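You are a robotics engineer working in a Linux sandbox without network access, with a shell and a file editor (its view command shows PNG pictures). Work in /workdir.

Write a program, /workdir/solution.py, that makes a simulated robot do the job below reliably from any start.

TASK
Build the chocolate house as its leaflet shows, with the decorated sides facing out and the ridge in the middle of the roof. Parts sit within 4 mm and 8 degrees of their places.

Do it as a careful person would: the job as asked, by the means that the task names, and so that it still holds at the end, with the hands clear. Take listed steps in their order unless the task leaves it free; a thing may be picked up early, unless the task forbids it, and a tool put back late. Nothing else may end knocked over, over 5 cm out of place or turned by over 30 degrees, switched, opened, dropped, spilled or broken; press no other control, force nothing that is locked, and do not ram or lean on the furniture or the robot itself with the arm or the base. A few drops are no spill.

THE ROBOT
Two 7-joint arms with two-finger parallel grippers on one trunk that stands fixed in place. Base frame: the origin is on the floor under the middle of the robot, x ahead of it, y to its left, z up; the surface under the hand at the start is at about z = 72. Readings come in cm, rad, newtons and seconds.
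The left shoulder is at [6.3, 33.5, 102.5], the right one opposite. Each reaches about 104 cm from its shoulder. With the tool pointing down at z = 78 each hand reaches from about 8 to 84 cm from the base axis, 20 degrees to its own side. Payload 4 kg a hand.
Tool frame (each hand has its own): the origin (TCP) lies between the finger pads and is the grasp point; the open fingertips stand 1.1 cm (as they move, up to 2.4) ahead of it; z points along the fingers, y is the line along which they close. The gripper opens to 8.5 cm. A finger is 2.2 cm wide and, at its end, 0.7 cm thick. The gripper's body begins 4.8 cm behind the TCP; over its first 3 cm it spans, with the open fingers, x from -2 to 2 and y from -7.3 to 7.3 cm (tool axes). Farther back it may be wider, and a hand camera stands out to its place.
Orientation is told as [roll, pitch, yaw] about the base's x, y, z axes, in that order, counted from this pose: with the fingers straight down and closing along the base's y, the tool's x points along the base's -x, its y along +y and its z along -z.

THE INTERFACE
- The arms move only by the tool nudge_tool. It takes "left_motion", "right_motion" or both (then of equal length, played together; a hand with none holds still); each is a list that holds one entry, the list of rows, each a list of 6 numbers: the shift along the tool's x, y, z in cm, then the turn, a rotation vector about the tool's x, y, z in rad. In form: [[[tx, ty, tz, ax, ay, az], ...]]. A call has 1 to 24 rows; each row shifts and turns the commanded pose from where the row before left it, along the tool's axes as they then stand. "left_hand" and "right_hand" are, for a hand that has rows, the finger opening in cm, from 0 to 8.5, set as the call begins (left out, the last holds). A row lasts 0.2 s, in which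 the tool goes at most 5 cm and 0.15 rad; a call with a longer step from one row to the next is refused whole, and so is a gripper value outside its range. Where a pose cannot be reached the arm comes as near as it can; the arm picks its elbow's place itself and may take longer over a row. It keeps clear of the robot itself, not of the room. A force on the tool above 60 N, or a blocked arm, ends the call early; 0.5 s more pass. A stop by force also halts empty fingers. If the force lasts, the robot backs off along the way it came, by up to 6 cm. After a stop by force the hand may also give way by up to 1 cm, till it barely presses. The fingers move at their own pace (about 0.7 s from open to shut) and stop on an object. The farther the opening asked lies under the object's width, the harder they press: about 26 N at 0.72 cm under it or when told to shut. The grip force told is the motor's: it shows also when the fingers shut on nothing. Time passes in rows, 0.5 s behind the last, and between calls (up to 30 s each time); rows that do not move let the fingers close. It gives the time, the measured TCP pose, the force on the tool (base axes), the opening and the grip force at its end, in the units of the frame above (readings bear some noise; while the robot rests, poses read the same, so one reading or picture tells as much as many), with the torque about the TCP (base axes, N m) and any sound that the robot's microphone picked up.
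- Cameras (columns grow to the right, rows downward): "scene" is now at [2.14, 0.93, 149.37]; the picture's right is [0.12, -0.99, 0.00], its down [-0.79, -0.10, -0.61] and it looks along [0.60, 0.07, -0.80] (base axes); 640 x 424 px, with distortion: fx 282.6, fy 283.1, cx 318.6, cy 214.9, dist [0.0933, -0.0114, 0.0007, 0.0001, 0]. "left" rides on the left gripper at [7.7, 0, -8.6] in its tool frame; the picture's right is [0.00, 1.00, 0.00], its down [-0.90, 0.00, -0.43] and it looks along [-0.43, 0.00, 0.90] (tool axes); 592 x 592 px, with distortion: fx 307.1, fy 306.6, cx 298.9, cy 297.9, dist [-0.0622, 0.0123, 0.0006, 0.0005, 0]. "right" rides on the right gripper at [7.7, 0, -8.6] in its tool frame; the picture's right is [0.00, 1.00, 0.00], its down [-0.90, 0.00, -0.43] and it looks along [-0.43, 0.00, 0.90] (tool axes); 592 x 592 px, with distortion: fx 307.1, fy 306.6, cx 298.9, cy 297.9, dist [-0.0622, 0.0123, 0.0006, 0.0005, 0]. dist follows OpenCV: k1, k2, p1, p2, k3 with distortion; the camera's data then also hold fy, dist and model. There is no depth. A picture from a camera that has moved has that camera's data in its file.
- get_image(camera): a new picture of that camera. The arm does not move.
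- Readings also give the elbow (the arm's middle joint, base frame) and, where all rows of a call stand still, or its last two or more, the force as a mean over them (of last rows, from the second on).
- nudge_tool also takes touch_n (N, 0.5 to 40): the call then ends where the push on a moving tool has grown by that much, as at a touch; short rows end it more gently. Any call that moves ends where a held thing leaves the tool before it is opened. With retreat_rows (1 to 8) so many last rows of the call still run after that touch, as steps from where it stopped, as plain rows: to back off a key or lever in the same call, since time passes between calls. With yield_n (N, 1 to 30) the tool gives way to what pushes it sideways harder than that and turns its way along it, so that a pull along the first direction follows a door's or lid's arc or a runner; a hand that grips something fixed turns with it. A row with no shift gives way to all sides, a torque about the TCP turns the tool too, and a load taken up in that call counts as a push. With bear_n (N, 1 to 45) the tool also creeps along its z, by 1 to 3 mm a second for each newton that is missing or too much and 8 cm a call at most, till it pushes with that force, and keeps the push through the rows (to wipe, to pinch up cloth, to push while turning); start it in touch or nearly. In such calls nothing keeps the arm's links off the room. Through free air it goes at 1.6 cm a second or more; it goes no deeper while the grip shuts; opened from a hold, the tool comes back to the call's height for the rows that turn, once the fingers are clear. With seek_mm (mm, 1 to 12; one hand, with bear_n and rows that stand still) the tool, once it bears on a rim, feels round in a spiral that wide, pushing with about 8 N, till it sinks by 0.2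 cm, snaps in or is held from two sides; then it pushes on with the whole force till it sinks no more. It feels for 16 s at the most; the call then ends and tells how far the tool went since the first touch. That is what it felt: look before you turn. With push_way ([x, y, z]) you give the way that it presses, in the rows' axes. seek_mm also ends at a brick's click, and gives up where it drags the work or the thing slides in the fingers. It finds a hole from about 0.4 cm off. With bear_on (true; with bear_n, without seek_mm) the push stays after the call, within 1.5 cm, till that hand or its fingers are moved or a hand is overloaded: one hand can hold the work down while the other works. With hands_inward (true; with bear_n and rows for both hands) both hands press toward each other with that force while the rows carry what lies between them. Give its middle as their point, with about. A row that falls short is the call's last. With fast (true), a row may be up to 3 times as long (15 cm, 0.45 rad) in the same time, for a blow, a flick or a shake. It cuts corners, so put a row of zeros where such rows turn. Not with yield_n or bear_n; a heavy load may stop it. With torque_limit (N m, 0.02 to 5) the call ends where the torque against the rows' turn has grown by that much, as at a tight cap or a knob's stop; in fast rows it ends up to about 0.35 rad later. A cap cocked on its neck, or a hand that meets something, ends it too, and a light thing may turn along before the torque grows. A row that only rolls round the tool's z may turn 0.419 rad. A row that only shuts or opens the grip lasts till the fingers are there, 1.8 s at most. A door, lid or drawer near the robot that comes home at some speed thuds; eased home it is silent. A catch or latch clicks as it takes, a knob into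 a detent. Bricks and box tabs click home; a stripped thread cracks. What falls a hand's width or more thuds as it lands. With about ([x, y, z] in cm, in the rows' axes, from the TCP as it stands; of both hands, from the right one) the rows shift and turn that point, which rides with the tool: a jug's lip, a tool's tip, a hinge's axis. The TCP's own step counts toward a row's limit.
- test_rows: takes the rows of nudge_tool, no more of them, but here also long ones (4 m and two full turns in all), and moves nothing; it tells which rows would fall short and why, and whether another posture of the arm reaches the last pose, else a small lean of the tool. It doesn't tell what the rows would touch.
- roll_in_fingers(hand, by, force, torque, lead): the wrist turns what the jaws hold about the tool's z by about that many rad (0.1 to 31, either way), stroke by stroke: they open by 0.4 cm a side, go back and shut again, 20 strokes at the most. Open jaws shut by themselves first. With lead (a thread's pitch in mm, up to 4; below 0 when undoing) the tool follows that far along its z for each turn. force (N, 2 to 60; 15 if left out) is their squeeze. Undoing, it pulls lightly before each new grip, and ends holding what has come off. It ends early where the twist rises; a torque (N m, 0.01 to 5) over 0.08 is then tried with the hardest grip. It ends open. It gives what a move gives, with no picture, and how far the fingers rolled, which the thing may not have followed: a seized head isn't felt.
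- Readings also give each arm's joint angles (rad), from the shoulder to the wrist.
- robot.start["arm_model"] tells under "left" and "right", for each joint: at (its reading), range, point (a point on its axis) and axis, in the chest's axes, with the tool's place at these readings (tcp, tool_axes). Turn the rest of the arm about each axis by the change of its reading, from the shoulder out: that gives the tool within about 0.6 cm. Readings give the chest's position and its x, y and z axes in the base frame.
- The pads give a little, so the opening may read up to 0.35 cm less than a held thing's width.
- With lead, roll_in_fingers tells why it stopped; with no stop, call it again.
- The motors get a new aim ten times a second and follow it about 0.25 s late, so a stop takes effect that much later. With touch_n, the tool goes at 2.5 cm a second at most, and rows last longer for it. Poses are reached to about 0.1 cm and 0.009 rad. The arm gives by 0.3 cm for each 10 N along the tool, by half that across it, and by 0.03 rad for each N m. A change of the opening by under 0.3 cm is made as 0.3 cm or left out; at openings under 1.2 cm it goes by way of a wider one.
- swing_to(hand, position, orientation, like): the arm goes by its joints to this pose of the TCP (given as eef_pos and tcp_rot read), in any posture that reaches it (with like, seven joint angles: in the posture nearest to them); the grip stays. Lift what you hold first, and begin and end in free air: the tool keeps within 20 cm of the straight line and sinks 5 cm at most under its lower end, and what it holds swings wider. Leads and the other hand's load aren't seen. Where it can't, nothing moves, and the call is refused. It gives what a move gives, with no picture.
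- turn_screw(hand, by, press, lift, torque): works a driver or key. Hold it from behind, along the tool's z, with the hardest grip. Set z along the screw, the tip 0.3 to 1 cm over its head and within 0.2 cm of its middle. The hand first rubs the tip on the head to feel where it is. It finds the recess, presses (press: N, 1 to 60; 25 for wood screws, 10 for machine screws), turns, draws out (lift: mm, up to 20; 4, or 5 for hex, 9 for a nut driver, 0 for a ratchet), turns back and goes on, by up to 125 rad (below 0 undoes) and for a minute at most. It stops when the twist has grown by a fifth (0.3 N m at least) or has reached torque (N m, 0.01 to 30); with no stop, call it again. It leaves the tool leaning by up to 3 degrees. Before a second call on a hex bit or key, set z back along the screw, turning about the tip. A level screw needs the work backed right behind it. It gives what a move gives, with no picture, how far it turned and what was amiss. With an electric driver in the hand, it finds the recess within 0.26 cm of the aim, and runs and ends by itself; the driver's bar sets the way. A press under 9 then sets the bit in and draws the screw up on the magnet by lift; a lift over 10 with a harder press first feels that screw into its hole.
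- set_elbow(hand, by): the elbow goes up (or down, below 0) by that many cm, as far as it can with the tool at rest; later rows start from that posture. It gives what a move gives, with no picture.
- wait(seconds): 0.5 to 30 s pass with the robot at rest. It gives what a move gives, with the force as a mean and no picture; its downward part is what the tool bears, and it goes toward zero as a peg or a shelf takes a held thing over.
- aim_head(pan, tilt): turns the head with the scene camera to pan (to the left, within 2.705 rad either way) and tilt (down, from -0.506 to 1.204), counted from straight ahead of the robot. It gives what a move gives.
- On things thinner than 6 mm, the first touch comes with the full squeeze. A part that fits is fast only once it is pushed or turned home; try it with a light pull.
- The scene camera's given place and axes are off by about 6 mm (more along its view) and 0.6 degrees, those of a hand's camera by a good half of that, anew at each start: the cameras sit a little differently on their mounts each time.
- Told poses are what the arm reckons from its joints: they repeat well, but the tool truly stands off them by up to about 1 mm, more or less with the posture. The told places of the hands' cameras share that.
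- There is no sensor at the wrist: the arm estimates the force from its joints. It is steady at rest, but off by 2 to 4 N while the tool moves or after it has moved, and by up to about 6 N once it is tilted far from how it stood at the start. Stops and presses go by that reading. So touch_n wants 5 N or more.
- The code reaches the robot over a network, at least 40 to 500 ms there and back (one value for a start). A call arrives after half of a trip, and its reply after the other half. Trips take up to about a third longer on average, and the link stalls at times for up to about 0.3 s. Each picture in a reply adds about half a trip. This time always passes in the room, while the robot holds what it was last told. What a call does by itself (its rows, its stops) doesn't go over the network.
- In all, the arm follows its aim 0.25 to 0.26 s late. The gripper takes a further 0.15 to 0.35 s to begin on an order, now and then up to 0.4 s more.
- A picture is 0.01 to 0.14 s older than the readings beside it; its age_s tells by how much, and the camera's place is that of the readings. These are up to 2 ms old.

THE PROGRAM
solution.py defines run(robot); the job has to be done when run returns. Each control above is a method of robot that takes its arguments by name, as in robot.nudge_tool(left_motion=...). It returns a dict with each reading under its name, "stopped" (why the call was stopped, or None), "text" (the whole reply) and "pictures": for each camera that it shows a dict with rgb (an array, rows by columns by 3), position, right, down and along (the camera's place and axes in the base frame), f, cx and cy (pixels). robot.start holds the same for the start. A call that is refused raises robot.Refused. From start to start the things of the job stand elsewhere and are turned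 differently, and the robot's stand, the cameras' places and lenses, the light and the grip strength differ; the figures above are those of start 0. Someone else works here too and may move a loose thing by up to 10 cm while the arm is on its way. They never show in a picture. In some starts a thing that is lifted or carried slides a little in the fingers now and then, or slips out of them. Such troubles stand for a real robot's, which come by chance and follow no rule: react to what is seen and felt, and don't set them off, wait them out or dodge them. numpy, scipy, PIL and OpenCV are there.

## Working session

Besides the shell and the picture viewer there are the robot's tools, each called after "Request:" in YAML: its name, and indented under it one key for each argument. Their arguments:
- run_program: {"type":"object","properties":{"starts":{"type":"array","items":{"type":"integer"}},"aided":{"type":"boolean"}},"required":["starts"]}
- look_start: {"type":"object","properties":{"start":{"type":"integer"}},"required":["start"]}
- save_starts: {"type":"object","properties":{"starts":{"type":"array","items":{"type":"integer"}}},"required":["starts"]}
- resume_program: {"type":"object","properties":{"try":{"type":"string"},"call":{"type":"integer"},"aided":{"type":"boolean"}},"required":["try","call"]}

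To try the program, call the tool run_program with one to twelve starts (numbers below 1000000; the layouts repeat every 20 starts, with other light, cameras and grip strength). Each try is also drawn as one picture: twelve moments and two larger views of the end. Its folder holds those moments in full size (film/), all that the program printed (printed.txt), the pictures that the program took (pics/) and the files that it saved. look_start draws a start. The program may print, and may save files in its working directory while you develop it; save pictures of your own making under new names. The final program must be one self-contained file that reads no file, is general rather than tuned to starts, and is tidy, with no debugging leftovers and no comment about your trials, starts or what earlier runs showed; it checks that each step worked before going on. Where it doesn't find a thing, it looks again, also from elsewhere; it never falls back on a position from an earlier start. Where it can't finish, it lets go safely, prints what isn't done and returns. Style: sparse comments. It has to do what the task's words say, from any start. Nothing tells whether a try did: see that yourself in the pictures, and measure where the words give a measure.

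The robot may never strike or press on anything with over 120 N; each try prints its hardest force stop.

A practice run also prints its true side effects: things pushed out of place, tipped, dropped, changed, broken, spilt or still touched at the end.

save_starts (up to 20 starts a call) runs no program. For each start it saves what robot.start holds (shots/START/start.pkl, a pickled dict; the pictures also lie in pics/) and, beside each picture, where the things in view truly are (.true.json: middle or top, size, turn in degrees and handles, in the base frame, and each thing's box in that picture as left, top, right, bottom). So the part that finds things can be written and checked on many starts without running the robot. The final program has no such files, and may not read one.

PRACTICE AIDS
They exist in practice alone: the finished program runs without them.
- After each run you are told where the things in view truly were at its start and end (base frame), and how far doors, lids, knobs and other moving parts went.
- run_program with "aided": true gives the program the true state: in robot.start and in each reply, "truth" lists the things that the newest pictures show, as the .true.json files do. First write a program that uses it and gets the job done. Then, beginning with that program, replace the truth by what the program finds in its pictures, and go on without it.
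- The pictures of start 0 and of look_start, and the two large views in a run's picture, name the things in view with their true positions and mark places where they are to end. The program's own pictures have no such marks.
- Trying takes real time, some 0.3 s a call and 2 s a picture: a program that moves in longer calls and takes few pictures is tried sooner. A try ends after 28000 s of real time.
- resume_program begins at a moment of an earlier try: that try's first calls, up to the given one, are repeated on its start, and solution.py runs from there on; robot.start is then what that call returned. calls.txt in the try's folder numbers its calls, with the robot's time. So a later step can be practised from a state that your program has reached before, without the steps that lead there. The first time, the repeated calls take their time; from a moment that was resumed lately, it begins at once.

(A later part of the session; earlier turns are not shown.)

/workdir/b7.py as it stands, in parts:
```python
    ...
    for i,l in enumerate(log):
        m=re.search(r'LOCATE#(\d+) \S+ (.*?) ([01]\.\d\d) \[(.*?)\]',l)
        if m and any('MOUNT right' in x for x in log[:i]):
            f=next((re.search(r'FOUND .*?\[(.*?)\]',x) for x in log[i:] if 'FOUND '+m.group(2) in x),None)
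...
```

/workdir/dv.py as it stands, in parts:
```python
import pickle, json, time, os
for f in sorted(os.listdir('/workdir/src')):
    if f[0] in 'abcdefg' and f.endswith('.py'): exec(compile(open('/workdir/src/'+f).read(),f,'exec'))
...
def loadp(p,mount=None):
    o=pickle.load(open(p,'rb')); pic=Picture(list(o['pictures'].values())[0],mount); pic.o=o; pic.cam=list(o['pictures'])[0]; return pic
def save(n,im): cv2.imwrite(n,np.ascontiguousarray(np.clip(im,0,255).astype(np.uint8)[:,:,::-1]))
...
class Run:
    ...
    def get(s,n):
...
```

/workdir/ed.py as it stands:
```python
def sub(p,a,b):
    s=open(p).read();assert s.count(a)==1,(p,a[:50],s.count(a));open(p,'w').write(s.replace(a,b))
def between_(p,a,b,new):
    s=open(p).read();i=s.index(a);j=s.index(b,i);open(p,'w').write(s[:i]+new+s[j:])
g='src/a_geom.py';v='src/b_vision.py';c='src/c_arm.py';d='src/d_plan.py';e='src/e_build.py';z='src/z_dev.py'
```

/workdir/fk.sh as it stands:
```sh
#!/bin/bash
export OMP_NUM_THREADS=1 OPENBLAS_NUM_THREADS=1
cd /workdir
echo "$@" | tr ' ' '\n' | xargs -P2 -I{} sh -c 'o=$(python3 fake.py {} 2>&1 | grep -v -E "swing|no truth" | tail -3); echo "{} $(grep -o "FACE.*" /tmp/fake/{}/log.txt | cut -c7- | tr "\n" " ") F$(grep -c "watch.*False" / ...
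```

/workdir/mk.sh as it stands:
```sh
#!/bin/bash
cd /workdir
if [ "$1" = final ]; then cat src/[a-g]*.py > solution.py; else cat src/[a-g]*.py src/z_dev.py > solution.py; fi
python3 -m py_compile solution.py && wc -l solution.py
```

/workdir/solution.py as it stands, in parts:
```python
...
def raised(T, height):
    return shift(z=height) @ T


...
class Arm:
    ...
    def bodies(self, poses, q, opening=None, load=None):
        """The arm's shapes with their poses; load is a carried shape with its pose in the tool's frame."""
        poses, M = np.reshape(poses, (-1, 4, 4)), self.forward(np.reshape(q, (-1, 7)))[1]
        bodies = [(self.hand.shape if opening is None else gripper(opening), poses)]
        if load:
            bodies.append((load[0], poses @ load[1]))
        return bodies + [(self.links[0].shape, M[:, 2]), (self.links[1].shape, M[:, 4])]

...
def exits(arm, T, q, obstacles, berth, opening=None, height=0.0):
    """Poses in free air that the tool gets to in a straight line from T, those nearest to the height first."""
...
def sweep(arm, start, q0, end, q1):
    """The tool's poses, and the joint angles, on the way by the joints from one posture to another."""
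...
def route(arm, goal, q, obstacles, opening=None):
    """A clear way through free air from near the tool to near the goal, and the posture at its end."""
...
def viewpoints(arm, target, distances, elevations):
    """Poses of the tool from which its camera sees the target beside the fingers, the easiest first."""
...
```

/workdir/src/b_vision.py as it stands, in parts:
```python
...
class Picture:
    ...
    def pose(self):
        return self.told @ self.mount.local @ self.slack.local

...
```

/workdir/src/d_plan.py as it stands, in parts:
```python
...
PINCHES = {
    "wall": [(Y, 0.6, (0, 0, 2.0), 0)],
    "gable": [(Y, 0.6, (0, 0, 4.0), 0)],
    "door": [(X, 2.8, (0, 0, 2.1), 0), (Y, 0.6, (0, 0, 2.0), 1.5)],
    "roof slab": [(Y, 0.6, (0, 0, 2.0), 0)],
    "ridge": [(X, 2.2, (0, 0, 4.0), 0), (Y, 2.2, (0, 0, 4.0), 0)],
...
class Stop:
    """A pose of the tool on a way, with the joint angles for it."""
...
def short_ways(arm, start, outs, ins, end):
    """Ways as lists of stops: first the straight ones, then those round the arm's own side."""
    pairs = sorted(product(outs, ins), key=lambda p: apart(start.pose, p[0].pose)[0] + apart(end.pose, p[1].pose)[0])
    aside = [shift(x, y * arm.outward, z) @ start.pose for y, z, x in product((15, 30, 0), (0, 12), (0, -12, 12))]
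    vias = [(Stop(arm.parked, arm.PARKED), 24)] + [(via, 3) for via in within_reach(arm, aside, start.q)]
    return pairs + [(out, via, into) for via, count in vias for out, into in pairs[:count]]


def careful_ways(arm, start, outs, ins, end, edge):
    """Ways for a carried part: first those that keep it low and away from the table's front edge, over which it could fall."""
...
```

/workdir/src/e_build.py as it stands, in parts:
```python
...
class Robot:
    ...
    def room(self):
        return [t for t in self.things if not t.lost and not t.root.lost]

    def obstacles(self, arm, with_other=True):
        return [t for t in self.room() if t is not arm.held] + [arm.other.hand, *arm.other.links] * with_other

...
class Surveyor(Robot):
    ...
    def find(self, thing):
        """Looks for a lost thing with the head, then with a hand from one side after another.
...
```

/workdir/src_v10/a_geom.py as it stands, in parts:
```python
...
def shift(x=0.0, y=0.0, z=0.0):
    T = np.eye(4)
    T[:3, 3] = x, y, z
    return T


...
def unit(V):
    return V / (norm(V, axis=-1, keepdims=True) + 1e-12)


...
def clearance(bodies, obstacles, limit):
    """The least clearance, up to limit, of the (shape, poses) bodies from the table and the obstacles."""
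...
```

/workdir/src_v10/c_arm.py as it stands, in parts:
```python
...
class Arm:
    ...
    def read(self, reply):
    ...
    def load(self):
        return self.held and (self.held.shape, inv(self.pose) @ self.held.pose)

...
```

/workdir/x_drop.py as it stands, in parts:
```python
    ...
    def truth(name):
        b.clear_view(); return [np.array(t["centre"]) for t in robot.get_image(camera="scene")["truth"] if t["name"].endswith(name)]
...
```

```bash
cd /workdir; cat > g65.py <<'EOF'
from dv import *
import re
N=0;low=[]
for d in sorted(glob.glob('runs/0[123]*/snaps.pkl')):
    L=open(d[:-9]+'log.txt').read();i=L.find('MOUNT right')
    ns=[int(x) for x in re.findall(r'LOCATE#(\d+)',L[i:])] if i>0 else []
    if not ns: continue
    r=Run('/workdir/'+d[:-10])
    for n in ns:
        k=r.get(n);b,t=k['b'],k['thing']
        if t.name not in PINCHES or k['pictures'][-1].idx not in r.truth: continue
        was=[x for x in r.truth[k['pictures'][-1].idx] if x['name'].endswith(t.name) and not any(norm(o.middle-x['centre'])<.45 for o in b.room() if o is not t)]
        for x in was:
            for o in b.room():
                if o.name==t.name and o is not t:
                    m=norm([np.cross(unit(o.middle-p.pose[:3,3]),x['centre']-o.middle) for p in k['pictures']]);N+=1
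                    if m<2: low.append((d[5:-10],n,t.name,len(k['pictures']),round(float(m),1)))
print(N,low)
EOF
OMP_NUM_THREADS=1 timeout 500 python3 g65.py
```

```text
Traceback (most recent call last):
  File "/workdir/g65.py", line 10, in <module>
    k=r.get(n);b,t=k['b'],k['thing']
  File "/workdir/dv.py", line 75, in get
    k=un(s.snaps[n][1])
  File "/workdir/dv.py", line 68, in un
    if '@dict' in o:return {un(k):un(v) for k,v in o['@dict']}
                                  ~~^^^
  File "/workdir/dv.py", line 73, in un
    if isinstance(o,list):return [un(v) for v in o]
                                  ~~^^^
  File "/workdir/dv.py", line 71, in un
    if k!='@':r.__dict__[k]=un(v)
                            ~~^^^
  File "/workdir/dv.py", line 64, in un
    return SHAPES[o[1]] if o[0]=='@shape' else gripper(o[1]) if o[0]=='@gripper' else (s.rgb(o[1]) if o[1] else np.zeros((592,592,3),np.float32))
                                                                                       ~~~~~^^^^^^
  File "/workdir/dv.py", line 57, in rgb
    def rgb(s,i): return cv2.imread(s.files[i-1])[:,:,::-1].astype(np.float32)
                                    ~~~~~~~^^^^^
IndexError: list index out of range
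```

```bash
cd /workdir; ./mk.sh; (./fk.sh $(seq 0 19) > o1.txt 2>&1; python3 g61.py > o2.txt) ; cut -c1-200 o1.txt | sed 's/\.[0-9][0-9] //g'; cat o2.txt
```

```text
2253 solution.py
1  F0 DEV built 12 calls 363 pics 146 sim 0s real 54s cpu 53s
0  F0 DEV built 12 calls 366 pics 146 sim 0s real 54s cpu 52s
2  F0 DEV built 12 calls 364 pics 146 sim 0s real 52s cpu 51s
3  F0 unreach left [ 34 17107.61] [[-0-0-0 1-0 1-3.05]]
unreach left [ 34 17107.99] [[-0-0-1 1-0 1-3.05]]
DEV built 12 calls 383 pics 146 sim 0s real 54s cpu 53s
5  F0 DEV built 12 calls 360 pics 146 sim 0s real 53s cpu 53s
4  F0 DEV built 12 calls 373 pics 146 sim 0s real 62s cpu 61s
6  F0 DEV built 12 calls 371 pics 146 sim 0s real 49s cpu 48s
7  F0 DEV built 12 calls 370 pics 146 sim 0s real 55s cpu 54s
8  F0 DEV built 12 calls 364 pics 146 sim 0s real 52s cpu 51s
9  F0 DEV built 12 calls 365 pics 146 sim 0s real 49s cpu 49s
10  F0 DEV built 12 calls 365 pics 146 sim 0s real 53s cpu 52s
11  F0 unreach left [363687.77] [[-0 0-0.2   2 0 0 3.05]]
DEV built 12 calls 369 pics 146 sim 0s real 49s cpu 49s
12  F0 DEV built 12 calls 368 pics 146 sim 0s real 55s cpu 54s
13  F0 unreach right [ 31 -8101.59] [[ 0-0-0 2-0 0-3.05]]
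DEV built 12 calls 381 pics 146 sim 0s real 59s cpu 58s
14  F0 DEV built 12 calls 373 pics 146 sim 0s real 57s cpu 55s
15  F2 DEV built 12 calls 375 pics 144 sim 0s real 64s cpu 63s
17  F0 unreach right [ 32.4   -7101.9 ] [[ 0-0-0 2.2  -0 0-3.05]]
unreach right [ 31 -7.4  101.6 ] [[ 0-0-0.6   2-0 0-3.05]]
DEV built 12 calls 365 pics 146 sim 0s real 49s cpu 48s
16  F1 DEV built 12 calls 379 pics 145 sim 0s real 66s cpu 65s
18  F0 DEV built 12 calls 367 pics 146 sim 0s real 52s cpu 52s
19  F0 unreach left [34-195.98] [[ 1 0 0 2-1-0-1.72]]
DEV built 12 calls 376 pics 146 sim 0s real 58s cpu 58s
 0 r 4/11/35 r 9/18/72 r 8/18/50 r 4/25/53 l 4/16/31 l15/22/41 l12/26/41 l15/ 6/33 l 7/ 6/39 l12/ 9/66 l 4/11/51 l 4/14/30
 1 r 4/12/36 r10/19/44 r 4/21/51 r 7/17/47 l 4/15/31 l15/20/46 l12/25/35 l19/ 6/68 l 7/ 6/43 l 6/ 8/40 l 4/ 9/50 l 4/12/47
 2 r 7/11/83 r 4/18/45 r 4/25/69 r 4/12/35 l 4/14/49 l17/21/73 l12/19/34 r14/ 4/33 l 7/ 6/44 l18/10/49 l 4/17/47 l 8/12/39
 3 r 4/14/39 r 4/21/39 r 4/28/50 r 4/15/38 l 4/13/73 l15/21/46 l12/24/35 r16/ 6/37 l 7/ 5/42 l 4/ 7/39 l 7/ 9/52 l 4/10/47
 4 r 4/20/27 r 4/27/45 r 4/26/37 r 8/24/102 l 7/12/87 l12/19/47 l12/22/32 l15/ 7/25 l14/ 5/58 l12/ 9/57 l 4/10/58 l12/16/58
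 5 r 4/ 9/45 r 4/15/35 r 4/16/37 r 7/29/60 l 4/15/37 l13/25/39 l12/24/40 l16/ 7/41 l 7/ 7/42 l10/11/44 l 4/12/31 l 4/ 9/71
 6 r 4/13/64 r 4/20/35 r 5/24/68 r 4/19/35 r 4/16/31 l15/27/43 l12/21/41 r15/ 8/32 l10/ 5/39 l 4/ 8/41 l 4/10/60 l 4/11/52
 7 r 4/13/35 r 9/19/45 r 4/26/50 r 4/15/38 l 4/16/29 l13/25/38 l12/25/36 r15/ 6/46 l 7/ 7/40 l 7/ 9/39 l 4/14/70 l 4/ 9/37
 8 r 4/11/42 r 4/18/42 r 4/29/50 r 4/15/40 l 4/15/32 l15/21/46 l12/22/39 l14/ 5/30 l 7/ 5/43 l 6/ 9/40 l 4/12/33 l 4/ 9/61
 9 r 4/14/55 r 4/11/34 r 4/20/57 r 4/14/35 l 4/18/57 l15/21/45 l12/22/37 l15/ 5/33 l18/11/43 l 4/ 7/36 l 4/17/34 l 7/12/38
10 r 4/ 7/36 r 7/ 9/79 r12/19/55 r 4/21/48 l 4/14/72 l13/24/37 l12/25/37 l16/ 6/42 l 7/ 8/36 l 7/ 9/52 l 7/12/44 l 4/14/30
11 r 7/16/43 r 4/ 9/32 r 5/21/49 r 9/20/51 l 4/17/73 l15/24/44 l12/27/38 l15/ 5/30 l 4/13/34 l 7/ 8/57 l 4/16/49 l 4/14/56
12 r 4/ 6/36 r 9/10/71 r 7/15/40 r 4/27/45 l 7/10/82 l13/23/40 l12/19/41 l15/ 5/65 l14/ 2/40 l 6/ 7/42 l 7/10/45 l 4/ 8/29
13 r 4/15/69 r 4/21/36 r 4/26/50 r 4/13/37 l 4/12/43 l13/21/38 l12/21/39 r16/ 6/66 l 7/ 4/42 l18/10/47 l 4/ 9/73 l 7/ 8/43
14 r 4/15/45 r 4/19/38 r 4/11/34 r 4/23/52 l 4/20/54 l13/20/42 l12/17/36 r19/ 3/61 l10/ 9/45 r18/13/51 l 4/14/48 l 7/20/37
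15 r 4/15/28 r 4/24/45 r 9/19/53 r 4/20/40 r11/18/73 l12/24/49 l14/16/35 r14/ 2/42 l14/ 6/54 r18/11/60 l20/14/59 r16/11/77
16 r 4/12/47 r 4/19/33 r 9/12/48 r 4/25/58 r11/10/55 l15/20/48 l12/21/40 r15/ 7/63 l14/ 5/41 r18/ 8/41 l 7/11/50 r 8/16/52
17 r 4/15/34 r 9/23/48 r 4/31/52 r 9/18/44 l 4/15/73 l15/23/45 l12/27/34 l15/ 8/31 l 7/ 8/43 l 7/ 9/59 l 4/15/33 l 4/ 9/50
18 r 4/12/39 r 4/19/40 r 4/29/69 r 4/16/32 l 4/12/80 l12/22/54 l12/23/33 r15/ 5/32 l 7/ 6/44 l18/ 9/57 l 4/ 9/61 l 4/ 9/48
19 r 4/16/50 r 4/21/30 r 4/27/54 r 5/14/43 l 4/14/74 l15/22/45 l12/23/36 r15/ 4/30 l10/ 7/40 l14/10/40 l 4/11/48 l 4/ 9/63
{'wall0': 0.07, 'wall1': 0.05, 'gable2': 0.04, 'gable3': 0.02, 'door4': 0.08, 'roof slab5': 0.12, 'roof slab6': 0.08, 'ridge7': 1.03, 'tree8': 0.49, 'tree9': 0.31, 'fence10': 0.22, 'fence11': 0.26} 2.7730407864444904 556.15
```

```bash
cd /workdir; cp final_v10.py solution.py; sed -n 121,175p src/z_dev.py | cut -c1-260; grep -h "HOLD" runs/033*/log.txt | head -5
```

```text
    if _rng.random() > TILT: return
    a = _rng.choice([-1, 1]) * 8.0
    tool = lambda l: part.pose @ shift(z=-.4) @ turn("x", l) @ shift(z=.4) @ g.pose
    if min(arm.solve(tool(l), p.pick_q)[1][0] for l in (0, a)) < .03: return
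    s.park(arm.other); s.approach(arm, tool(0) @ g.away, p.pick_q, g.opening, 8); s.measure([arm.picture()], part.root, .6)
    arm.move(tool(0) @ g.away, step=2.0); s.creep(arm, [tool(0)]); arm.set_fingers(0.0); arm.move(tool(a), step=.3); arm.set_fingers(3.0); arm.move(raised(arm.pose, 5), step=.6)
    print("TILT", part.name, a, end="; "); LOG("TILT", part.name, a)
    if _rng.random() < .2: _D["blind"] = 1; print("BLIND", end="; ")
_wrap(Builder, "take", _tilt)
_l0 = Builder.leaning
Builder.leaning = lambda s, *a: 0.0 if _D.pop("blind", 0) else _l0(s, *a)
def _lean_post(c, r, dt, s, part, *a):
    LOG("LEANING %.2f" % r, part.name, _truth(part))
    if r: print("[%d] leans %s %.2f" % (_D["ncall"], part.name, r), end="; ")
_wrap(Builder, "leaning", None, _lean_post)
_wrap(Builder, "post_watcher", None, lambda c, r, dt, s, p: LOG("POSTED", p.watched))
_wrap(Builder, "calibrate", None, lambda c, r, dt, s, arm: LOG("MOUNT", arm.side, _v(arm.mount.local)))
_wrap(Builder, "travel", lambda s, arm, goal, q, *a: _D.update(trav=arm) or LOG("  travel#%d" % SNAP("travel", b=s, arm=arm, goal=goal, q=q, a=a), arm.side, goal[:3, 3], "q", q), lambda *a, **k: _D.update(trav=None))
_wrap(Builder, "watch", None, lambda c, r, dt, s, arm, *a: LOG("  watch %.1fs" % dt, r, (arm.pose @ arm.camera)[:3, 3]))
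_wrap(Builder, "locate", lambda s, t, p, reach: SNAP("locate", b=s, thing=t, pictures=p, reach=reach), lambda c, r, dt, s, t, p, reach: LOG("LOCATE#%d %.1fs" % (c, dt), t.name, "%.2f" % r, t.middle, t.pose[:3, 1], _truth(t)))
_wrap(Builder, "find", None, lambda c, r, dt, s, t: LOG("FOUND", t.name, t.middle, t.pose[:3, 1], t.pose[:3, 2], _truth(t)))
def _hold_post(c, r, dt, s, arm, p):
    LOG(" HOLD#%d" % c[0], "SLID" * r, _v(inv(c[1]) @ arm.held.parent.local), _truth(arm.held))
    if r: print("[%d] slid" % _D["ncall"], arm.held.name, _v(inv(c[1]) @ arm.held.parent.local))
_wrap(Builder, "check_hold", lambda s, arm, p: (SNAP("hold", b=s, arm=arm, pictures=p), arm.held.parent.local), _hold_post)
_wrap(None, "refit", lambda p, part, node, *a: node.local, lambda c, r, dt, p, part, node, *a: LOG(" REFIT %.2f" % r, part.name, "seated" * (node is part), _v(inv(c) @ node.local), _truth(part)))
_wrap(Builder, "check_seated", lambda s, parts, p: LOG("SEATED#%d" % SNAP("seated", b=s, parts=parts, pictures=p)))
_wrap(Builder, "choose", lambda s, p: SNAP("choose", b=s, places=p), lambda c, r, dt, s, p: LOG("CHOOSE#%d %.1fs" % (c, dt)))
_wrap(Builder, "advance"); _wrap(Builder, "review", lambda s, *a: LOG("REVIEW"), lambda c, r, dt, s, *a: [print("REVIEW lost", t.name, end="; ") for t in s.things if t.lost]); _wrap(Builder, "build")
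_wrap(Builder, "shove", lambda s, p: print("[%d] PUSH" % _D["ncall"], p.thing.name, p.step[:2], [t.name for t in p.boards], end="; ") or LOG("PUSH", p.thing.name, p.step))
MOVE = 0
def _move(s, p):
    if _D.setdefault("moveat", _rng.integers(0, 11)) != len(s.built) or _D.get("moved") or not MOVE: return
    _D["moved"] = 1; t = p.part.root if _rng.random() < .6 and p.part.root.shape else s.base
    for k in range(200):
        a, r = _rng.uniform(0, 6.3), _rng.uniform(4, 10); T = shift(r * np.cos(a), r * np.sin(a)) @ t.local @ turn("z", _rng.uniform(-20, 20))
        if all(gap(t.shape, T, o.shape, o.pose, 2) >= 2 for o in s.room() if o.root is not t) and 42 < T[0, 3] < 66: break
    print("[%d] MOVE" % _D["ncall"], t.name, apart(t.local, T)[0].round(1), end="; "); t.local = T
_wrap(Builder, "take", _move)
_run = run
def run(robot):
    t0 = _tm.time(); c0 = _tm.process_time()
    try: _run(_Robot(robot))
    except Exception:
        LOG(_tb.format_exc()); print(_tb.format_exc()[-600:])
    print("DEV built %d calls %d pics %d sim %.0fs real %.0fs cpu %.0fs" % (len(_D["b"].built), _D["ncall"], _D["npic"], _D["t"], _tm.time() - t0, _tm.process_time() - c0))grep: runs/033*/log.txt: No such file or directory
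```

```bash
cd /workdir; grep "HOLD#.*SLID" runs/0{12,13,14,15,17,18,19,20,21,22,30,34}_*/log.txt 2>/dev/null | sed 's/runs.//;s/_start/ /;s/.log.txt:/ /;s/HOLD#[0-9]* SLID//;s/yaw.*//' | cut -c1-120 | head -50; grep -h -o -E "(F \[[^]]*\]) [a-zA-Z].*" runs/*/log.txt | sed -E 's/F \[[^]]*\] //; s/[0-9.]+/N/g' | sort | uniq -c | sort -rn | head
```

```text
012 21 [95 168s]   [0.07 0.1  0.73] [-0.  -0.5 -0.1] TRUE off [ 0.11 -0.04 -0.08] 
012 22 [205 426s]   [-0.53 -0.   -0.95] [ 0.  -1.2  0. ] TRUE off [0.61 0.2  0.71] 
012 22 [255 471s]   [-1.18 -0.01  0.07] [ 0.  -0.1 -0. ] TRUE off [1.92 0.55 0.71] 
012 22 [262 501s]   [ 1.66 -0.04  1.2 ] [ 0.   1.1 -0. ] TRUE off [ 0.09 -0.03 -0.35] 
012 22 [346 648s]   [-0.04  0.02  0.44] [-0.1 -0.1  0. ] TRUE off [-0.03  0.1  -0.44] 
012 27 [71 132s]   [0.41 0.1  1.4 ] [ 0.   0.1 -0. ] TRUE off [-0.01  0.02 -0.02] 
013 32 [47 108s]   [0.01 0.02 0.57] [0.  0.1 0. ] TRUE off [-0.    0.01 -0.07] 
013 32 [256 579s]   [-0.2  -0.02  0.48] [-0.   3.6 -0. ] TRUE off [ 0.15  0.33 -0.46] 
013 35 [368 835s]   [-0.67  0.04  2.63] [ 0.  -3.1 -0. ] TRUE off [ 0.09  0.07 -0.08] 
013 35 [410 887s]   [-0.01  0.01  0.23] [ 0.   4.2 -0. ] TRUE off [ 0.15  0.09 -0.21] 
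014 37 [204 473s]   [ 0.29 -0.   -0.1 ] [ 0.1 -1.9 -0. ] TRUE off [-0.27  0.04 -0.07] 
014 39 [162 365s]   [ 0.19 -0.02 -0.06] [-0.  -4.3  0. ] TRUE off [-0.01 -0.04  0.05] 
014 39 [204 461s]   [ 0.3  -0.08  0.46] [ 0.  -1.6 -0. ] TRUE off [-0.08 -0.08  0.04] 
014 39 [332 850s]   [ 0.07 -0.11  0.55] [-0.   0.2  0. ] TRUE off [-0.07 -0.06  0.01] 
014 39 [356 909s]   [-0.15 -0.01  0.4 ] [-0.   0.1 -0. ] TRUE off [ 0.24 -0.08 -0.14] 
014 39 [411 1086s]   [-0.01 -0.09  0.12] [-0.  -4.8  0. ] TRUE off [ 0.1   0.01 -0.19] 
014 40 [366 866s]   [-0.09 -0.02  0.08] [ 0.   3.7 -0. ] TRUE off [-0.11  0.08 -0.1 ] 
014 41 [289 559s]   [ 0.06 -0.04  0.4 ] [-0.   0.3  0. ] TRUE off [-0.    0.07 -0.05] 
014 42 [220 433s]   [ 0.16 -0.01  0.55] [-0.1 -0.7 -0. ] TRUE off [-0.11  0.06 -0.24] 
014 42 [276 550s]   [-0.1  -0.01  1.12] [0.  5.2 0. ] TRUE off [-0.05  0.04 -0.08] 
014 42 [308 612s]   [ 0.07 -0.01  0.44] [-0.   0.3 -0. ] TRUE off [0.1  0.01 0.06] 
014 43 [165 343s]   [ 0.28 -0.05 -0.16] [-0.  -7.6  0. ] TRUE off [-0.15  0.01  0.14] 
014 43 [168 347s]   [-0.14  0.03  0.12] [ 0.   6.7 -0. ] TRUE off [-0.12  0.08  0.03] 
014 45 [325 631s]   [-0.16  0.04  1.02] [ 0.  -0.2  0. ] TRUE off [ 0.22  0.06 -0.14] 
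015 46 [538 1471s]   [-0.09  0.03 -0.  ] [-0.  -4.2  0. ] TRUE off [-0.05  0.06 -0.14] 
015 50 [159 398s]   [-0.08  0.03  0.06] [-0.   3.3  0. ] TRUE off [-0.1   0.06 -0.07] 
015 50 [239 586s]   [ 0.2  -0.07  0.28] [-0.   0.2 -0. ] TRUE off [-0.03  0.08 -0.21] 
015 50 [459 1073s]   [-0.04  0.03 -0.05] [  0.  -13.3  -0. ] TRUE off [-0.29  0.11 -0.03] 
015 50 [462 1079s]   [-0.01 -0.04  0.14] [-0.  13.9  0. ] TRUE off [-0.14  0.09 -0.18] 
015 50 [487 1115s]   [-0.1   0.03 -0.02] [  0.  -12.9  -0. ] TRUE off [-0.31  0.16 -0.06] 
015 50 [490 1121s]   [0.09 0.02 0.02] [ 0.  12.5 -0. ] TRUE off [-0.05  0.03 -0.14] 
015 50 [494 1128s]   [-0.07 -0.01 -0.  ] [  0.  -10.2  -0. ] TRUE off [-0.31  0.11 -0.11] 
015 50 [497 1133s]   [ 0.07 -0.    0.02] [ 0.   9.5 -0. ] TRUE off [-0.02  0.02 -0.16] 
015 51 [355 860s]   [-0.51  0.05  0.67] [-0.   3.9 -0. ] TRUE off [-0.19 -0.59 -0.83] 
015 52 [404 1058s]   [-0.37 -0.06 -0.07] [-0.   9.2 -0. ] TRUE off [ 0.04  0.1  -0.06] 
015 52 [484 1276s]   [ 0.4  -0.06 -0.05] [-0.  -9.3  0. ] TRUE off [-0.03  0.04 -0.07] 
015 54 [408 871s]   [-0.02 -0.   -0.08] [ -0.  -11.5   0. ] TRUE off [ 0.34  0.18 -0.18] 
015 54 [411 876s]   [ 0.04 -0.    0.02] [-0.  11.9  0. ] TRUE off [ 0.19  0.11 -0.25] 
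017 58 [260 548s]   [ 0.   -0.03  0.4 ] [-0.1 -0.3  0.1] TRUE off [ 0.02  0.01 -0.02] 
017 58 [373 834s]   [-0.04 -0.02  0.44] [-0.  -0.1  0. ] TRUE off [ 0.08 -0.   -0.21] 
017 59 [151 346s]   [ 0.36 -0.01  0.23] [-0.  -4.1 -0. ] TRUE off [-0.05 -0.02  0.05] 
017 59 [348 827s]   [ 0.34 -0.06 -0.07] [-0.1 -1.4  0. ] TRUE off [-0.26  0.04 -0.01] 
017 59 [434 1026s]   [0.05 0.02 0.48] [ 0.   1.9 -0. ] TRUE off [ 0.    0.06 -0.16] 
017 61 [454 1075s]   [0.02 0.   0.01] [-0. 12. -0.] TRUE off [-0.11 -0.01 -0.15] 
018 67 [176 361s]   [-0.03 -0.03  0.39] [ 0.  -0.7 -0. ] 
018 68 [100 226s]   [0.09 0.13 1.65] [ 0.  -0.1  0. ] 
018 68 [162 369s]   [ 0.25  0.01 -0.23] [ 0.  -5.4  0. ] 
018 68 [233 510s]   [ 0.1  -0.02  1.41] [-0.1 -0.5  0. ] 
018 69 [70 158s]   [-0.45 -0.01  3.47] [ 0.  -0.3  0. ] 
018 69 [233 535s]   [0.04 0.04 0.75] [-0.  -0.2 -0. ] 
    327 stopped in row N (left hand): the force on the tool changed by as much as was asked; the commanded pose now li
    106 stopped in row N (right hand): the force on the tool changed by as much as was asked; the commanded pose now l
     89 DEV DROP
      9 stopped in row N (right hand): the force on the tool changed by as much as was asked; the commanded pose now 
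      9 stopped in row N (left hand): the force on the tool changed by as much as was asked; the commanded pose now l
      8 stopped in row N (right hand): the held thing left the tool; the commanded pose is now the measured one
      7 stopped in row N (left hand): the force on the tool changed by as much as was asked; the commanded pose now lies on the row's line, as far along as the tool got 
      3 stopped in row N (left hand): the held thing left the tool; the commanded pose is now the measured one heard: thud
      3 stopped in row N (left hand): the held thing left the tool; the commanded pose is now the measured one
      2 stopped in row N (left hand): the force on the tool changed by as much as was asked (hand on the other arm); t
```

```bash
cd /workdir; cat > g66.py <<'EOF'
# how far may a carried part slide down before it meets something on its way?
from dv import *
import sys
for root in sys.argv[1:]:
    H=Counter()
    for i in range(20):
        R=Run(f'{root}/{i}');C=pickle.load(open(f'{root}/{i}/carry.pkl','rb'));done=set()
        for n in R.snaps:
            k=R.get(n);b,arm=k['b'],k['arm'];s=len(b.built)
            if s in done: continue
            done.add(s);c=[x for x in C if x[0]==s];j=next(j for j,x in enumerate(c) if x[4]);T=np.array([x[3] for x in c[:j]])
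            T=T[norm((T-T[0])[:,:2,3],axis=1)>3]
            for d in (1,1.5,2,2.5,3):
                if clearance([(arm.held.shape,shift(z=-d)@T)],b.obstacles(arm,False),.1)<=0: H[d]+=1;H[d,arm.held.name]+=1;break
    print(root,sorted(H.items(),key=str))
EOF
OMP_NUM_THREADS=1 python3 g66.py /workdir/fake10 /tmp/fake
```

```text
/workdir/fake10 [((1.5, 'ridge'), 1), ((1.5, 'roof slab'), 2), ((2, 'door'), 5), ((2, 'fence'), 3), ((2, 'gable'), 5), ((2, 'ridge'), 6), ((2, 'roof slab'), 2), ((2, 'tree'), 2), ((2, 'wall'), 4), ((2.5, 'door'), 2), ((2.5, 'fence'), 3), ((2.5, 'gable'), 6), ((2.5, 'ridge'), 7), ((2.5, 'roof slab'), 3), ((2.5, 'tree'), 10), ((2.5, 'wall'), 4), ((3, 'door'), 4), ((3, 'fence'), 9), ((3, 'gable'), 6), ((3, 'ridge'), 2), ((3, 'roof slab'), 4), ((3, 'tree'), 2), ((3, 'wall'), 10), (1.5, 3), (2, 27), (2.5, 35), (3, 37)]
/tmp/fake [((1, 'door'), 1), ((1.5, 'gable'), 1), ((1.5, 'ridge'), 5), ((1.5, 'roof slab'), 2), ((1.5, 'tree'), 1), ((1.5, 'wall'), 4), ((2, 'door'), 8), ((2, 'fence'), 1), ((2, 'gable'), 3), ((2, 'ridge'), 3), ((2, 'roof slab'), 6), ((2, 'tree'), 7), ((2, 'wall'), 17), ((2.5, 'door'), 3), ((2.5, 'fence'), 8), ((2.5, 'gable'), 2), ((2.5, 'ridge'), 2), ((2.5, 'roof slab'), 6), ((2.5, 'tree'), 14), ((2.5, 'wall'), 3), ((3, 'door'), 4), ((3, 'fence'), 19), ((3, 'gable'), 5), ((3, 'ridge'), 3), ((3, 'roof slab'), 5), ((3, 'tree'), 5), ((3, 'wall'), 8), (1, 1), (1.5, 13), (2, 45), (2.5, 38), (3, 49)]
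```

```bash
cd /workdir; cat > e1.py <<'EOF'
from ed import *
between_(d,'def route(arm, goal','def viewpoints(','''def route(arm, goal, q, obstacles, opening=None, edge=None):
    """A clear way through free air from near the tool to near the goal, with a rest at each corner, and the posture
    at its end. Given the table's edge, it takes care of a carried part, and leaves it room to slide down in the fingers."""
    berth, careful = 1.5 if arm.held else 2.5, arm.held and edge
    if clearance(arm.bodies(goal, q, opening, arm.load), obstacles, 0.5) < 0.5:
        return None

    def clear(poses, joints):
        if careful and clearance([(arm.load[0], raised(poses, -2.2) @ arm.load[1])], obstacles, 0.5) < 0.4:
            return False
        return clearance(arm.bodies(poses, joints, opening, arm.load), obstacles, berth) >= berth - 0.3

    @lru_cache(maxsize=None)
    def leg(a, b):
        poses, joints = sweep(arm, a.pose, a.q, b.pose, b.q)
        return [poses[0], *poses[:-1:2], poses[-1]] if clear(poses[::4], joints[::4]) and clear(poses, joints) else []

    def around(stop, fingers):
        found = (Stop(*place) for place in exits(arm, stop.pose, stop.q, obstacles, berth, fingers))
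        return list(islice((s for s in found if not careful or clear(s.pose, s.q)), 0, 24, 3))

    start, end = Stop(arm.pose, arm.joints), Stop(goal, q)
    ends = start, around(start, None), around(end, opening), end
    for way in careful_ways(arm, *ends, edge) if careful else short_ways(arm, *ends):
        if all(leg(via, via) for via in way[1:-1]) and all(map(leg, way, way[1:])):
            return np.concatenate(list(map(leg, way, way[1:])))[1:], way[-1].q
    return None


''')
EOF
python3 e1.py; ./mk.sh; (./fk.sh $(seq 0 19) > o1.txt 2>&1; cp final_v10.py solution.py;  python3 g61.py > o2.txt; OMP_NUM_THREADS=1 python3 g66.py /tmp/fake >> o2.txt) ; grep -o "built.*" o1.txt | cut -d' ' -f2,4,10 | tr '\n' ';'; grep -v -E "unreach|DEV" o1.txt; cat o2.txt
```

```text
2260 solution.py
12 366 50s;12 368 51s;12 367 50s;12 383 53s;12 358 54s;12 373 62s;12 371 50s;12 372 54s;12 366 51s;12 366 51s;12 366 52s;12 369 49s;12 366 55s;12 382 56s;12 373 56s;12 377 64s;12 365 48s;12 382 67s;12 370 45s;12 378 52s; 0 r 7/11/36 r12/18/77 r 8/18/50 r 7/25/53 l 4/16/31 l15/23/42 l12/26/39 l15/ 6/36 l 7/ 6/39 l 7/ 9/58 l 4/11/49 l 4/14/30
 1 r 7/12/36 r10/19/44 r 5/21/50 r 7/17/47 l 4/15/31 l15/20/45 l12/25/35 l16/ 6/100 l10/ 6/42 l 6/ 8/43 l 4/ 9/50 l 4/12/48
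 2 r 7/11/90 r 4/18/45 r 4/25/68 r 4/12/47 l 7/14/49 l17/18/73 l12/19/34 r16/ 4/43 l10/ 6/44 l18/10/49 l 7/17/48 l 9/12/52
 3 r 4/14/39 r 4/21/39 r 4/28/50 r 4/15/38 l 7/13/73 l15/21/43 l12/24/35 r19/ 6/42 l10/ 5/42 l 6/ 7/43 l 4/ 9/58 l 4/10/47
 4 r 4/20/27 r 7/25/47 r 7/26/39 r12/24/106 l 9/10/90 l12/19/49 l12/22/32 l15/ 7/28 l10/ 5/53 l12/ 9/57 l 4/10/58 l12/16/58
 5 r 4/ 9/45 r 7/15/35 r 4/16/37 r 7/29/60 l 4/15/37 l17/25/38 l12/24/40 l19/ 7/35 l10/ 7/42 l14/13/45 l 4/12/31 l 8/ 6/71
 6 r 7/10/66 r 7/20/42 r 5/24/68 r 4/19/35 r 4/16/30 l15/27/39 l12/22/40 r15/ 8/34 l10/ 5/42 l10/ 9/41 l 4/10/61 l 4/11/49
 7 r 4/13/35 r11/17/35 r 4/26/50 r 4/15/38 l 4/16/29 l15/25/47 l12/24/37 r15/ 6/48 l 7/ 7/40 l 6/ 9/43 l 4/14/70 l 4/ 9/37
 8 r 4/11/42 r 7/18/44 r 4/29/50 r 4/15/40 l 4/15/32 l15/24/46 l12/22/37 l14/ 5/39 l 7/ 5/43 l 6/ 9/40 l 4/12/33 l 4/ 9/61
 9 r 6/14/50 r 7/11/32 r 4/20/57 r 4/14/35 l 7/18/57 l15/21/47 l12/22/37 l15/ 5/35 l18/11/53 l 4/ 5/36 l 4/17/34 l 7/12/38
10 r 7/ 7/36 r 7/14/78 r12/19/55 r 4/21/49 l 7/16/80 l15/24/45 l12/25/39 l15/ 6/33 l10/ 8/40 l15/12/69 l 4/12/33 l 4/14/30
11 r 7/13/49 r 7/ 9/36 r 5/21/49 r 4/15/37 l 4/15/111 l12/23/52 l12/27/38 l15/ 5/30 l 4/13/34 l10/ 8/42 l 4/16/49 l 7/14/58
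12 r11/ 6/35 r11/12/77 r 7/15/40 r 4/27/47 l 8/10/89 l15/23/41 l12/19/42 l14/ 5/71 l10/ 2/42 l 6/ 7/42 l 4/ 9/36 l 4/ 8/29
13 r 4/15/95 r 4/21/36 r 4/26/50 r 4/13/37 l 4/12/43 l15/21/47 l12/21/39 r15/ 6/60 l 7/ 4/42 l18/10/51 l 8/ 6/59 l 7/ 8/43
14 r 4/12/44 r 4/20/37 r 4/11/34 r 4/23/52 l 4/20/54 l17/20/42 l12/17/36 r19/ 3/64 l10/ 9/46 r18/13/51 l 7/14/50 l 7/20/37
15 r 4/15/28 r 7/22/47 r 9/19/55 r 4/20/40 r15/18/74 l12/24/49 l14/16/35 r19/ 2/60 l14/ 6/61 r18/11/60 l20/14/65 r16/11/77
16 r 4/12/53 r 4/19/33 r 9/12/48 r 4/25/60 r11/13/51 l15/18/48 l12/21/40 r15/ 7/65 l10/ 5/44 r18/ 8/62 l 7/11/50 r 8/16/59
17 r 4/16/40 r10/23/35 r 4/31/52 r 4/15/35 l 4/16/105 l15/21/50 l12/27/33 l15/ 8/31 l10/ 8/43 l10/ 9/40 l 4/15/33 l 8/ 9/57
18 r 4/12/39 r 4/19/40 r 4/29/69 r 4/16/32 l 7/12/81 l15/23/42 l12/23/34 r15/ 5/33 l10/ 6/45 l18/ 9/59 l 4/ 9/61 l 4/11/54
19 r 7/16/48 r 7/20/32 r 4/27/54 r 5/14/37 l 7/14/82 l15/22/47 l12/23/36 r15/ 4/37 l10/ 7/43 l10/ 9/41 l 8/11/52 l 8/ 9/67
{'wall0': 0.11, 'wall1': 0.07, 'gable2': 0.04, 'gable3': 0.03, 'door4': 0.12, 'roof slab5': 0.13, 'roof slab6': 0.08, 'ridge7': 1.22, 'tree8': 0.56, 'tree9': 0.36, 'fence10': 0.24, 'fence11': 0.28} 3.243397978870668 571.55
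/tmp/fake [((2.5, 'ridge'), 1), ((3, 'door'), 6), ((3, 'fence'), 18), ((3, 'gable'), 9), ((3, 'ridge'), 7), ((3, 'roof slab'), 4), ((3, 'tree'), 5), ((3, 'wall'), 9), (2.5, 1), (3, 58)]
```

```bash
cd /workdir && ./mk.sh final && cp solution.py final_v11.py && rm -rf src_v11 && cp -r src src_v11 && wc -l solution.py && python3 -c "import ast;ast.parse(open('solution.py').read())" && diff <(cat final_v10.py) solution.py | head -300
```

```text
2094 solution.py
2094 solution.py
698c698
<     def strange(self, P):
---
>     def strange(self, P, most=0.2):
701c701,707
<         return not self.picture.shows(pixels).all() or self.foreign[pixels[:, 1], pixels[:, 0]].mean() > 0.2
---
>         return not self.picture.shows(pixels).all() or self.foreign[pixels[:, 1], pixels[:, 0]].mean() > most
> 
>     def front_edge(self, point):
>         """The x at which the table ends between the point and the robot."""
>         ends = [next((x for x in np.arange(point[0] - 10, 10, -1) if self.strange(np.linspace((x - 5, y, 0), (x, y, 0), 6), 0.9)), 10)
>                 for y in point[1] + np.arange(-12, 13, 4)]
>         return np.median(ends)
1293,1295c1299,1341
< def route(arm, goal, q, obstacles, opening=None):
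<     """A clear way through free air from near the tool to near the goal, and the posture at its end."""
<     berth = 1.5 if arm.held else 2.5
---
> class Stop:
>     """A pose of the tool on a way, with the joint angles for it."""
> 
>     def __init__(self, pose, q):
>         self.pose, self.q = pose, q
> 
> 
> def within_reach(arm, poses, like):
>     return [Stop(T, q) for T, q, margin in zip(poses, *arm.solve(poses, like)) if margin > 0.05]
> 
> 
> def short_ways(arm, start, outs, ins, end):
>     """Ways as lists of stops: first the straight ones, then those round the arm's own side."""
>     pairs = sorted(product(outs, ins), key=lambda p: apart(start.pose, p[0].pose)[0] + apart(end.pose, p[1].pose)[0])
>     aside = [shift(x, y * arm.outward, z) @ start.pose for y, z, x in product((15, 30, 0), (0, 12), (0, -12, 12))]
>     vias = [(Stop(arm.parked, arm.PARKED), 24)] + [(via, 3) for via in within_reach(arm, aside, start.q)]
>     return pairs + [(out, via, into) for via, count in vias for out, into in pairs[:count]]
> 
> 
> def careful_ways(arm, start, outs, ins, end, edge):
>     """Ways for a carried part: first those that keep it low and away from the table's front edge, over which it could fall."""
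>     centre = apply(arm.load[1], arm.load[0].centre)
> 
>     @lru_cache(maxsize=None)
>     def risk(a, b):
>         P = np.linspace(apply(a.pose, centre), apply(b.pose, centre), 9)
>         inside, _, height = (P[1::2] - (edge, 0, TABLE_Z)).T
>         length = max(norm(P[-1] - P[0]), 25 * abs(b.q - a.q).max())
>         return length * np.mean(1 + height / 10 + 40 * np.exp(-inside / (1 + height / 4)))
> 
>     sides = np.linspace(apply(start.pose, centre)[1], apply(end.pose, centre)[1], 5)[1:-1]
>     places = np.array(list(product((9, 15, 21, 28), sides, (6, 10, 14, 18, 22)))) + (edge, 0, TABLE_Z)
>     angles = np.linspace(start.q, end.q, 3)
>     vias = [via for T, q in zip(arm.forward(angles)[0], angles)
>             for via in within_reach(arm, [shift(*place - apply(T, centre)) @ T for place in places], q)]
>     return sorted([*product(outs, ins), *product(outs, vias, ins)],
>                   key=lambda way: 10 * len(way) + sum(map(risk, (start, *way), (*way, end))))
> 
> 
> def route(arm, goal, q, obstacles, opening=None, edge=None):
>     """A clear way through free air from near the tool to near the goal, with a rest at each corner, and the posture
>     at its end. Given the table's edge, it takes care of a carried part, and leaves it room to slide down in the fingers."""
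>     berth, careful = 1.5 if arm.held else 2.5, arm.held and edge
1298,1299d1343
<     outs = list(islice(exits(arm, arm.pose, arm.joints, obstacles, berth), 0, 24, 3))
<     ins = list(islice(exits(arm, goal, q, obstacles, berth, opening), 0, 24, 3))
1301,1313c1345,1363
<     def length(A, B):
<         """With a part in the hand, a step toward the table's front edge counts more."""
<         return apart(A, B)[0] + 2 * max(0, (A - B)[0, 3]) * bool(arm.held)
< 
<     pairs = sorted(product(outs, ins), key=lambda p: length(arm.pose, p[0][0]) + length(goal, p[1][0]))
<     stops = np.array([shift(x, y * arm.outward, z) @ arm.pose for y in (15, 30, 0) for z in (0, 12) for x in (0, -12, 12)])
<     detours = [[(T, joints)] for T, joints, margin in zip(stops, *arm.solve(stops, arm.joints)) if margin > 0.05]
<     for via, count in [([], 64), ([(arm.parked, arm.PARKED)], 24)] + [(via, 3) for via in detours]:
<         for out, into in pairs[:count]:
<             stops = [out, *via, into]
<             poses, joints = (np.concatenate(a) for a in zip(*[sweep(arm, *a, *b) for a, b in zip(stops, stops[1:])]))
<             if clearance(arm.bodies(poses, joints, opening, arm.load), obstacles, berth) >= berth - 0.3:
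<                 return np.array([*poses[:-1:2], poses[-1]]), into[1]
---
>     def clear(poses, joints):
>         if careful and clearance([(arm.load[0], raised(poses, -2.2) @ arm.load[1])], obstacles, 0.5) < 0.4:
>             return False
>         return clearance(arm.bodies(poses, joints, opening, arm.load), obstacles, berth) >= berth - 0.3
> 
>     @lru_cache(maxsize=None)
>     def leg(a, b):
>         poses, joints = sweep(arm, a.pose, a.q, b.pose, b.q)
>         return [poses[0], *poses[:-1:2], poses[-1]] if clear(poses[::4], joints[::4]) and clear(poses, joints) else []
> 
>     def around(stop, fingers):
>         found = (Stop(*place) for place in exits(arm, stop.pose, stop.q, obstacles, berth, fingers))
>         return list(islice((s for s in found if not careful or clear(s.pose, s.q)), 0, 24, 3))
> 
>     start, end = Stop(arm.pose, arm.joints), Stop(goal, q)
>     ends = start, around(start, None), around(end, opening), end
>     for way in careful_ways(arm, *ends, edge) if careful else short_ways(arm, *ends):
>         if all(leg(via, via) for via in way[1:-1]) and all(map(leg, way, way[1:])):
>             return np.concatenate(list(map(leg, way, way[1:])))[1:], way[-1].q
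1340c1390
<         self.base = self.things[0]
---
>         self.base, self.edge = self.things[0], None
1349c1399
<         way = route(arm, goal, q, self.obstacles(arm), opening)
---
>         way = route(arm, goal, q, self.obstacles(arm), opening, self.edge)
1352c1402,1404
<                 way = route(arm, goal, q, self.obstacles(arm), opening)
---
>                 way = route(arm, goal, q, self.obstacles(arm), opening, self.edge)
>         if way is None and arm.held:
>             way = route(arm, goal, q, self.obstacles(arm))
1386c1438
<         way = None if near(arm.pose, goal, 3, 10) else route(arm, goal, q, self.obstacles(arm))
---
>         way = None if near(arm.pose, goal, 3, 10) else route(arm, goal, q, self.obstacles(arm), edge=self.edge)
1474c1526,1530
<         found = scan(views, bodies, groups + [T[None] for T in rests], sway)
---
> 
>         def doubles(T):
>             """Whether the pose only covers a like part that is known to be there."""
>             return any(norm([np.cross(unit(t.middle - view.eye), apply(T, t.shape.centre) - t.middle) for view in views]) < 0.9
>                        for t in scene if t.name == thing.name)
1484c1540
<             return (score, edges, thing.pose) if score > 0 else (0, 0, was)
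---
>             return (score, edges, thing.pose) if score > 0 and not doubles(thing.pose) else (0, 0, was)
1485a1542
>         found = [f for f in scan(views, bodies, groups + [T[None] for T in rests], sway) if not doubles(f[1])]
1639a1697
>         self.edge = self.outset.front_edge(self.base.middle)
```

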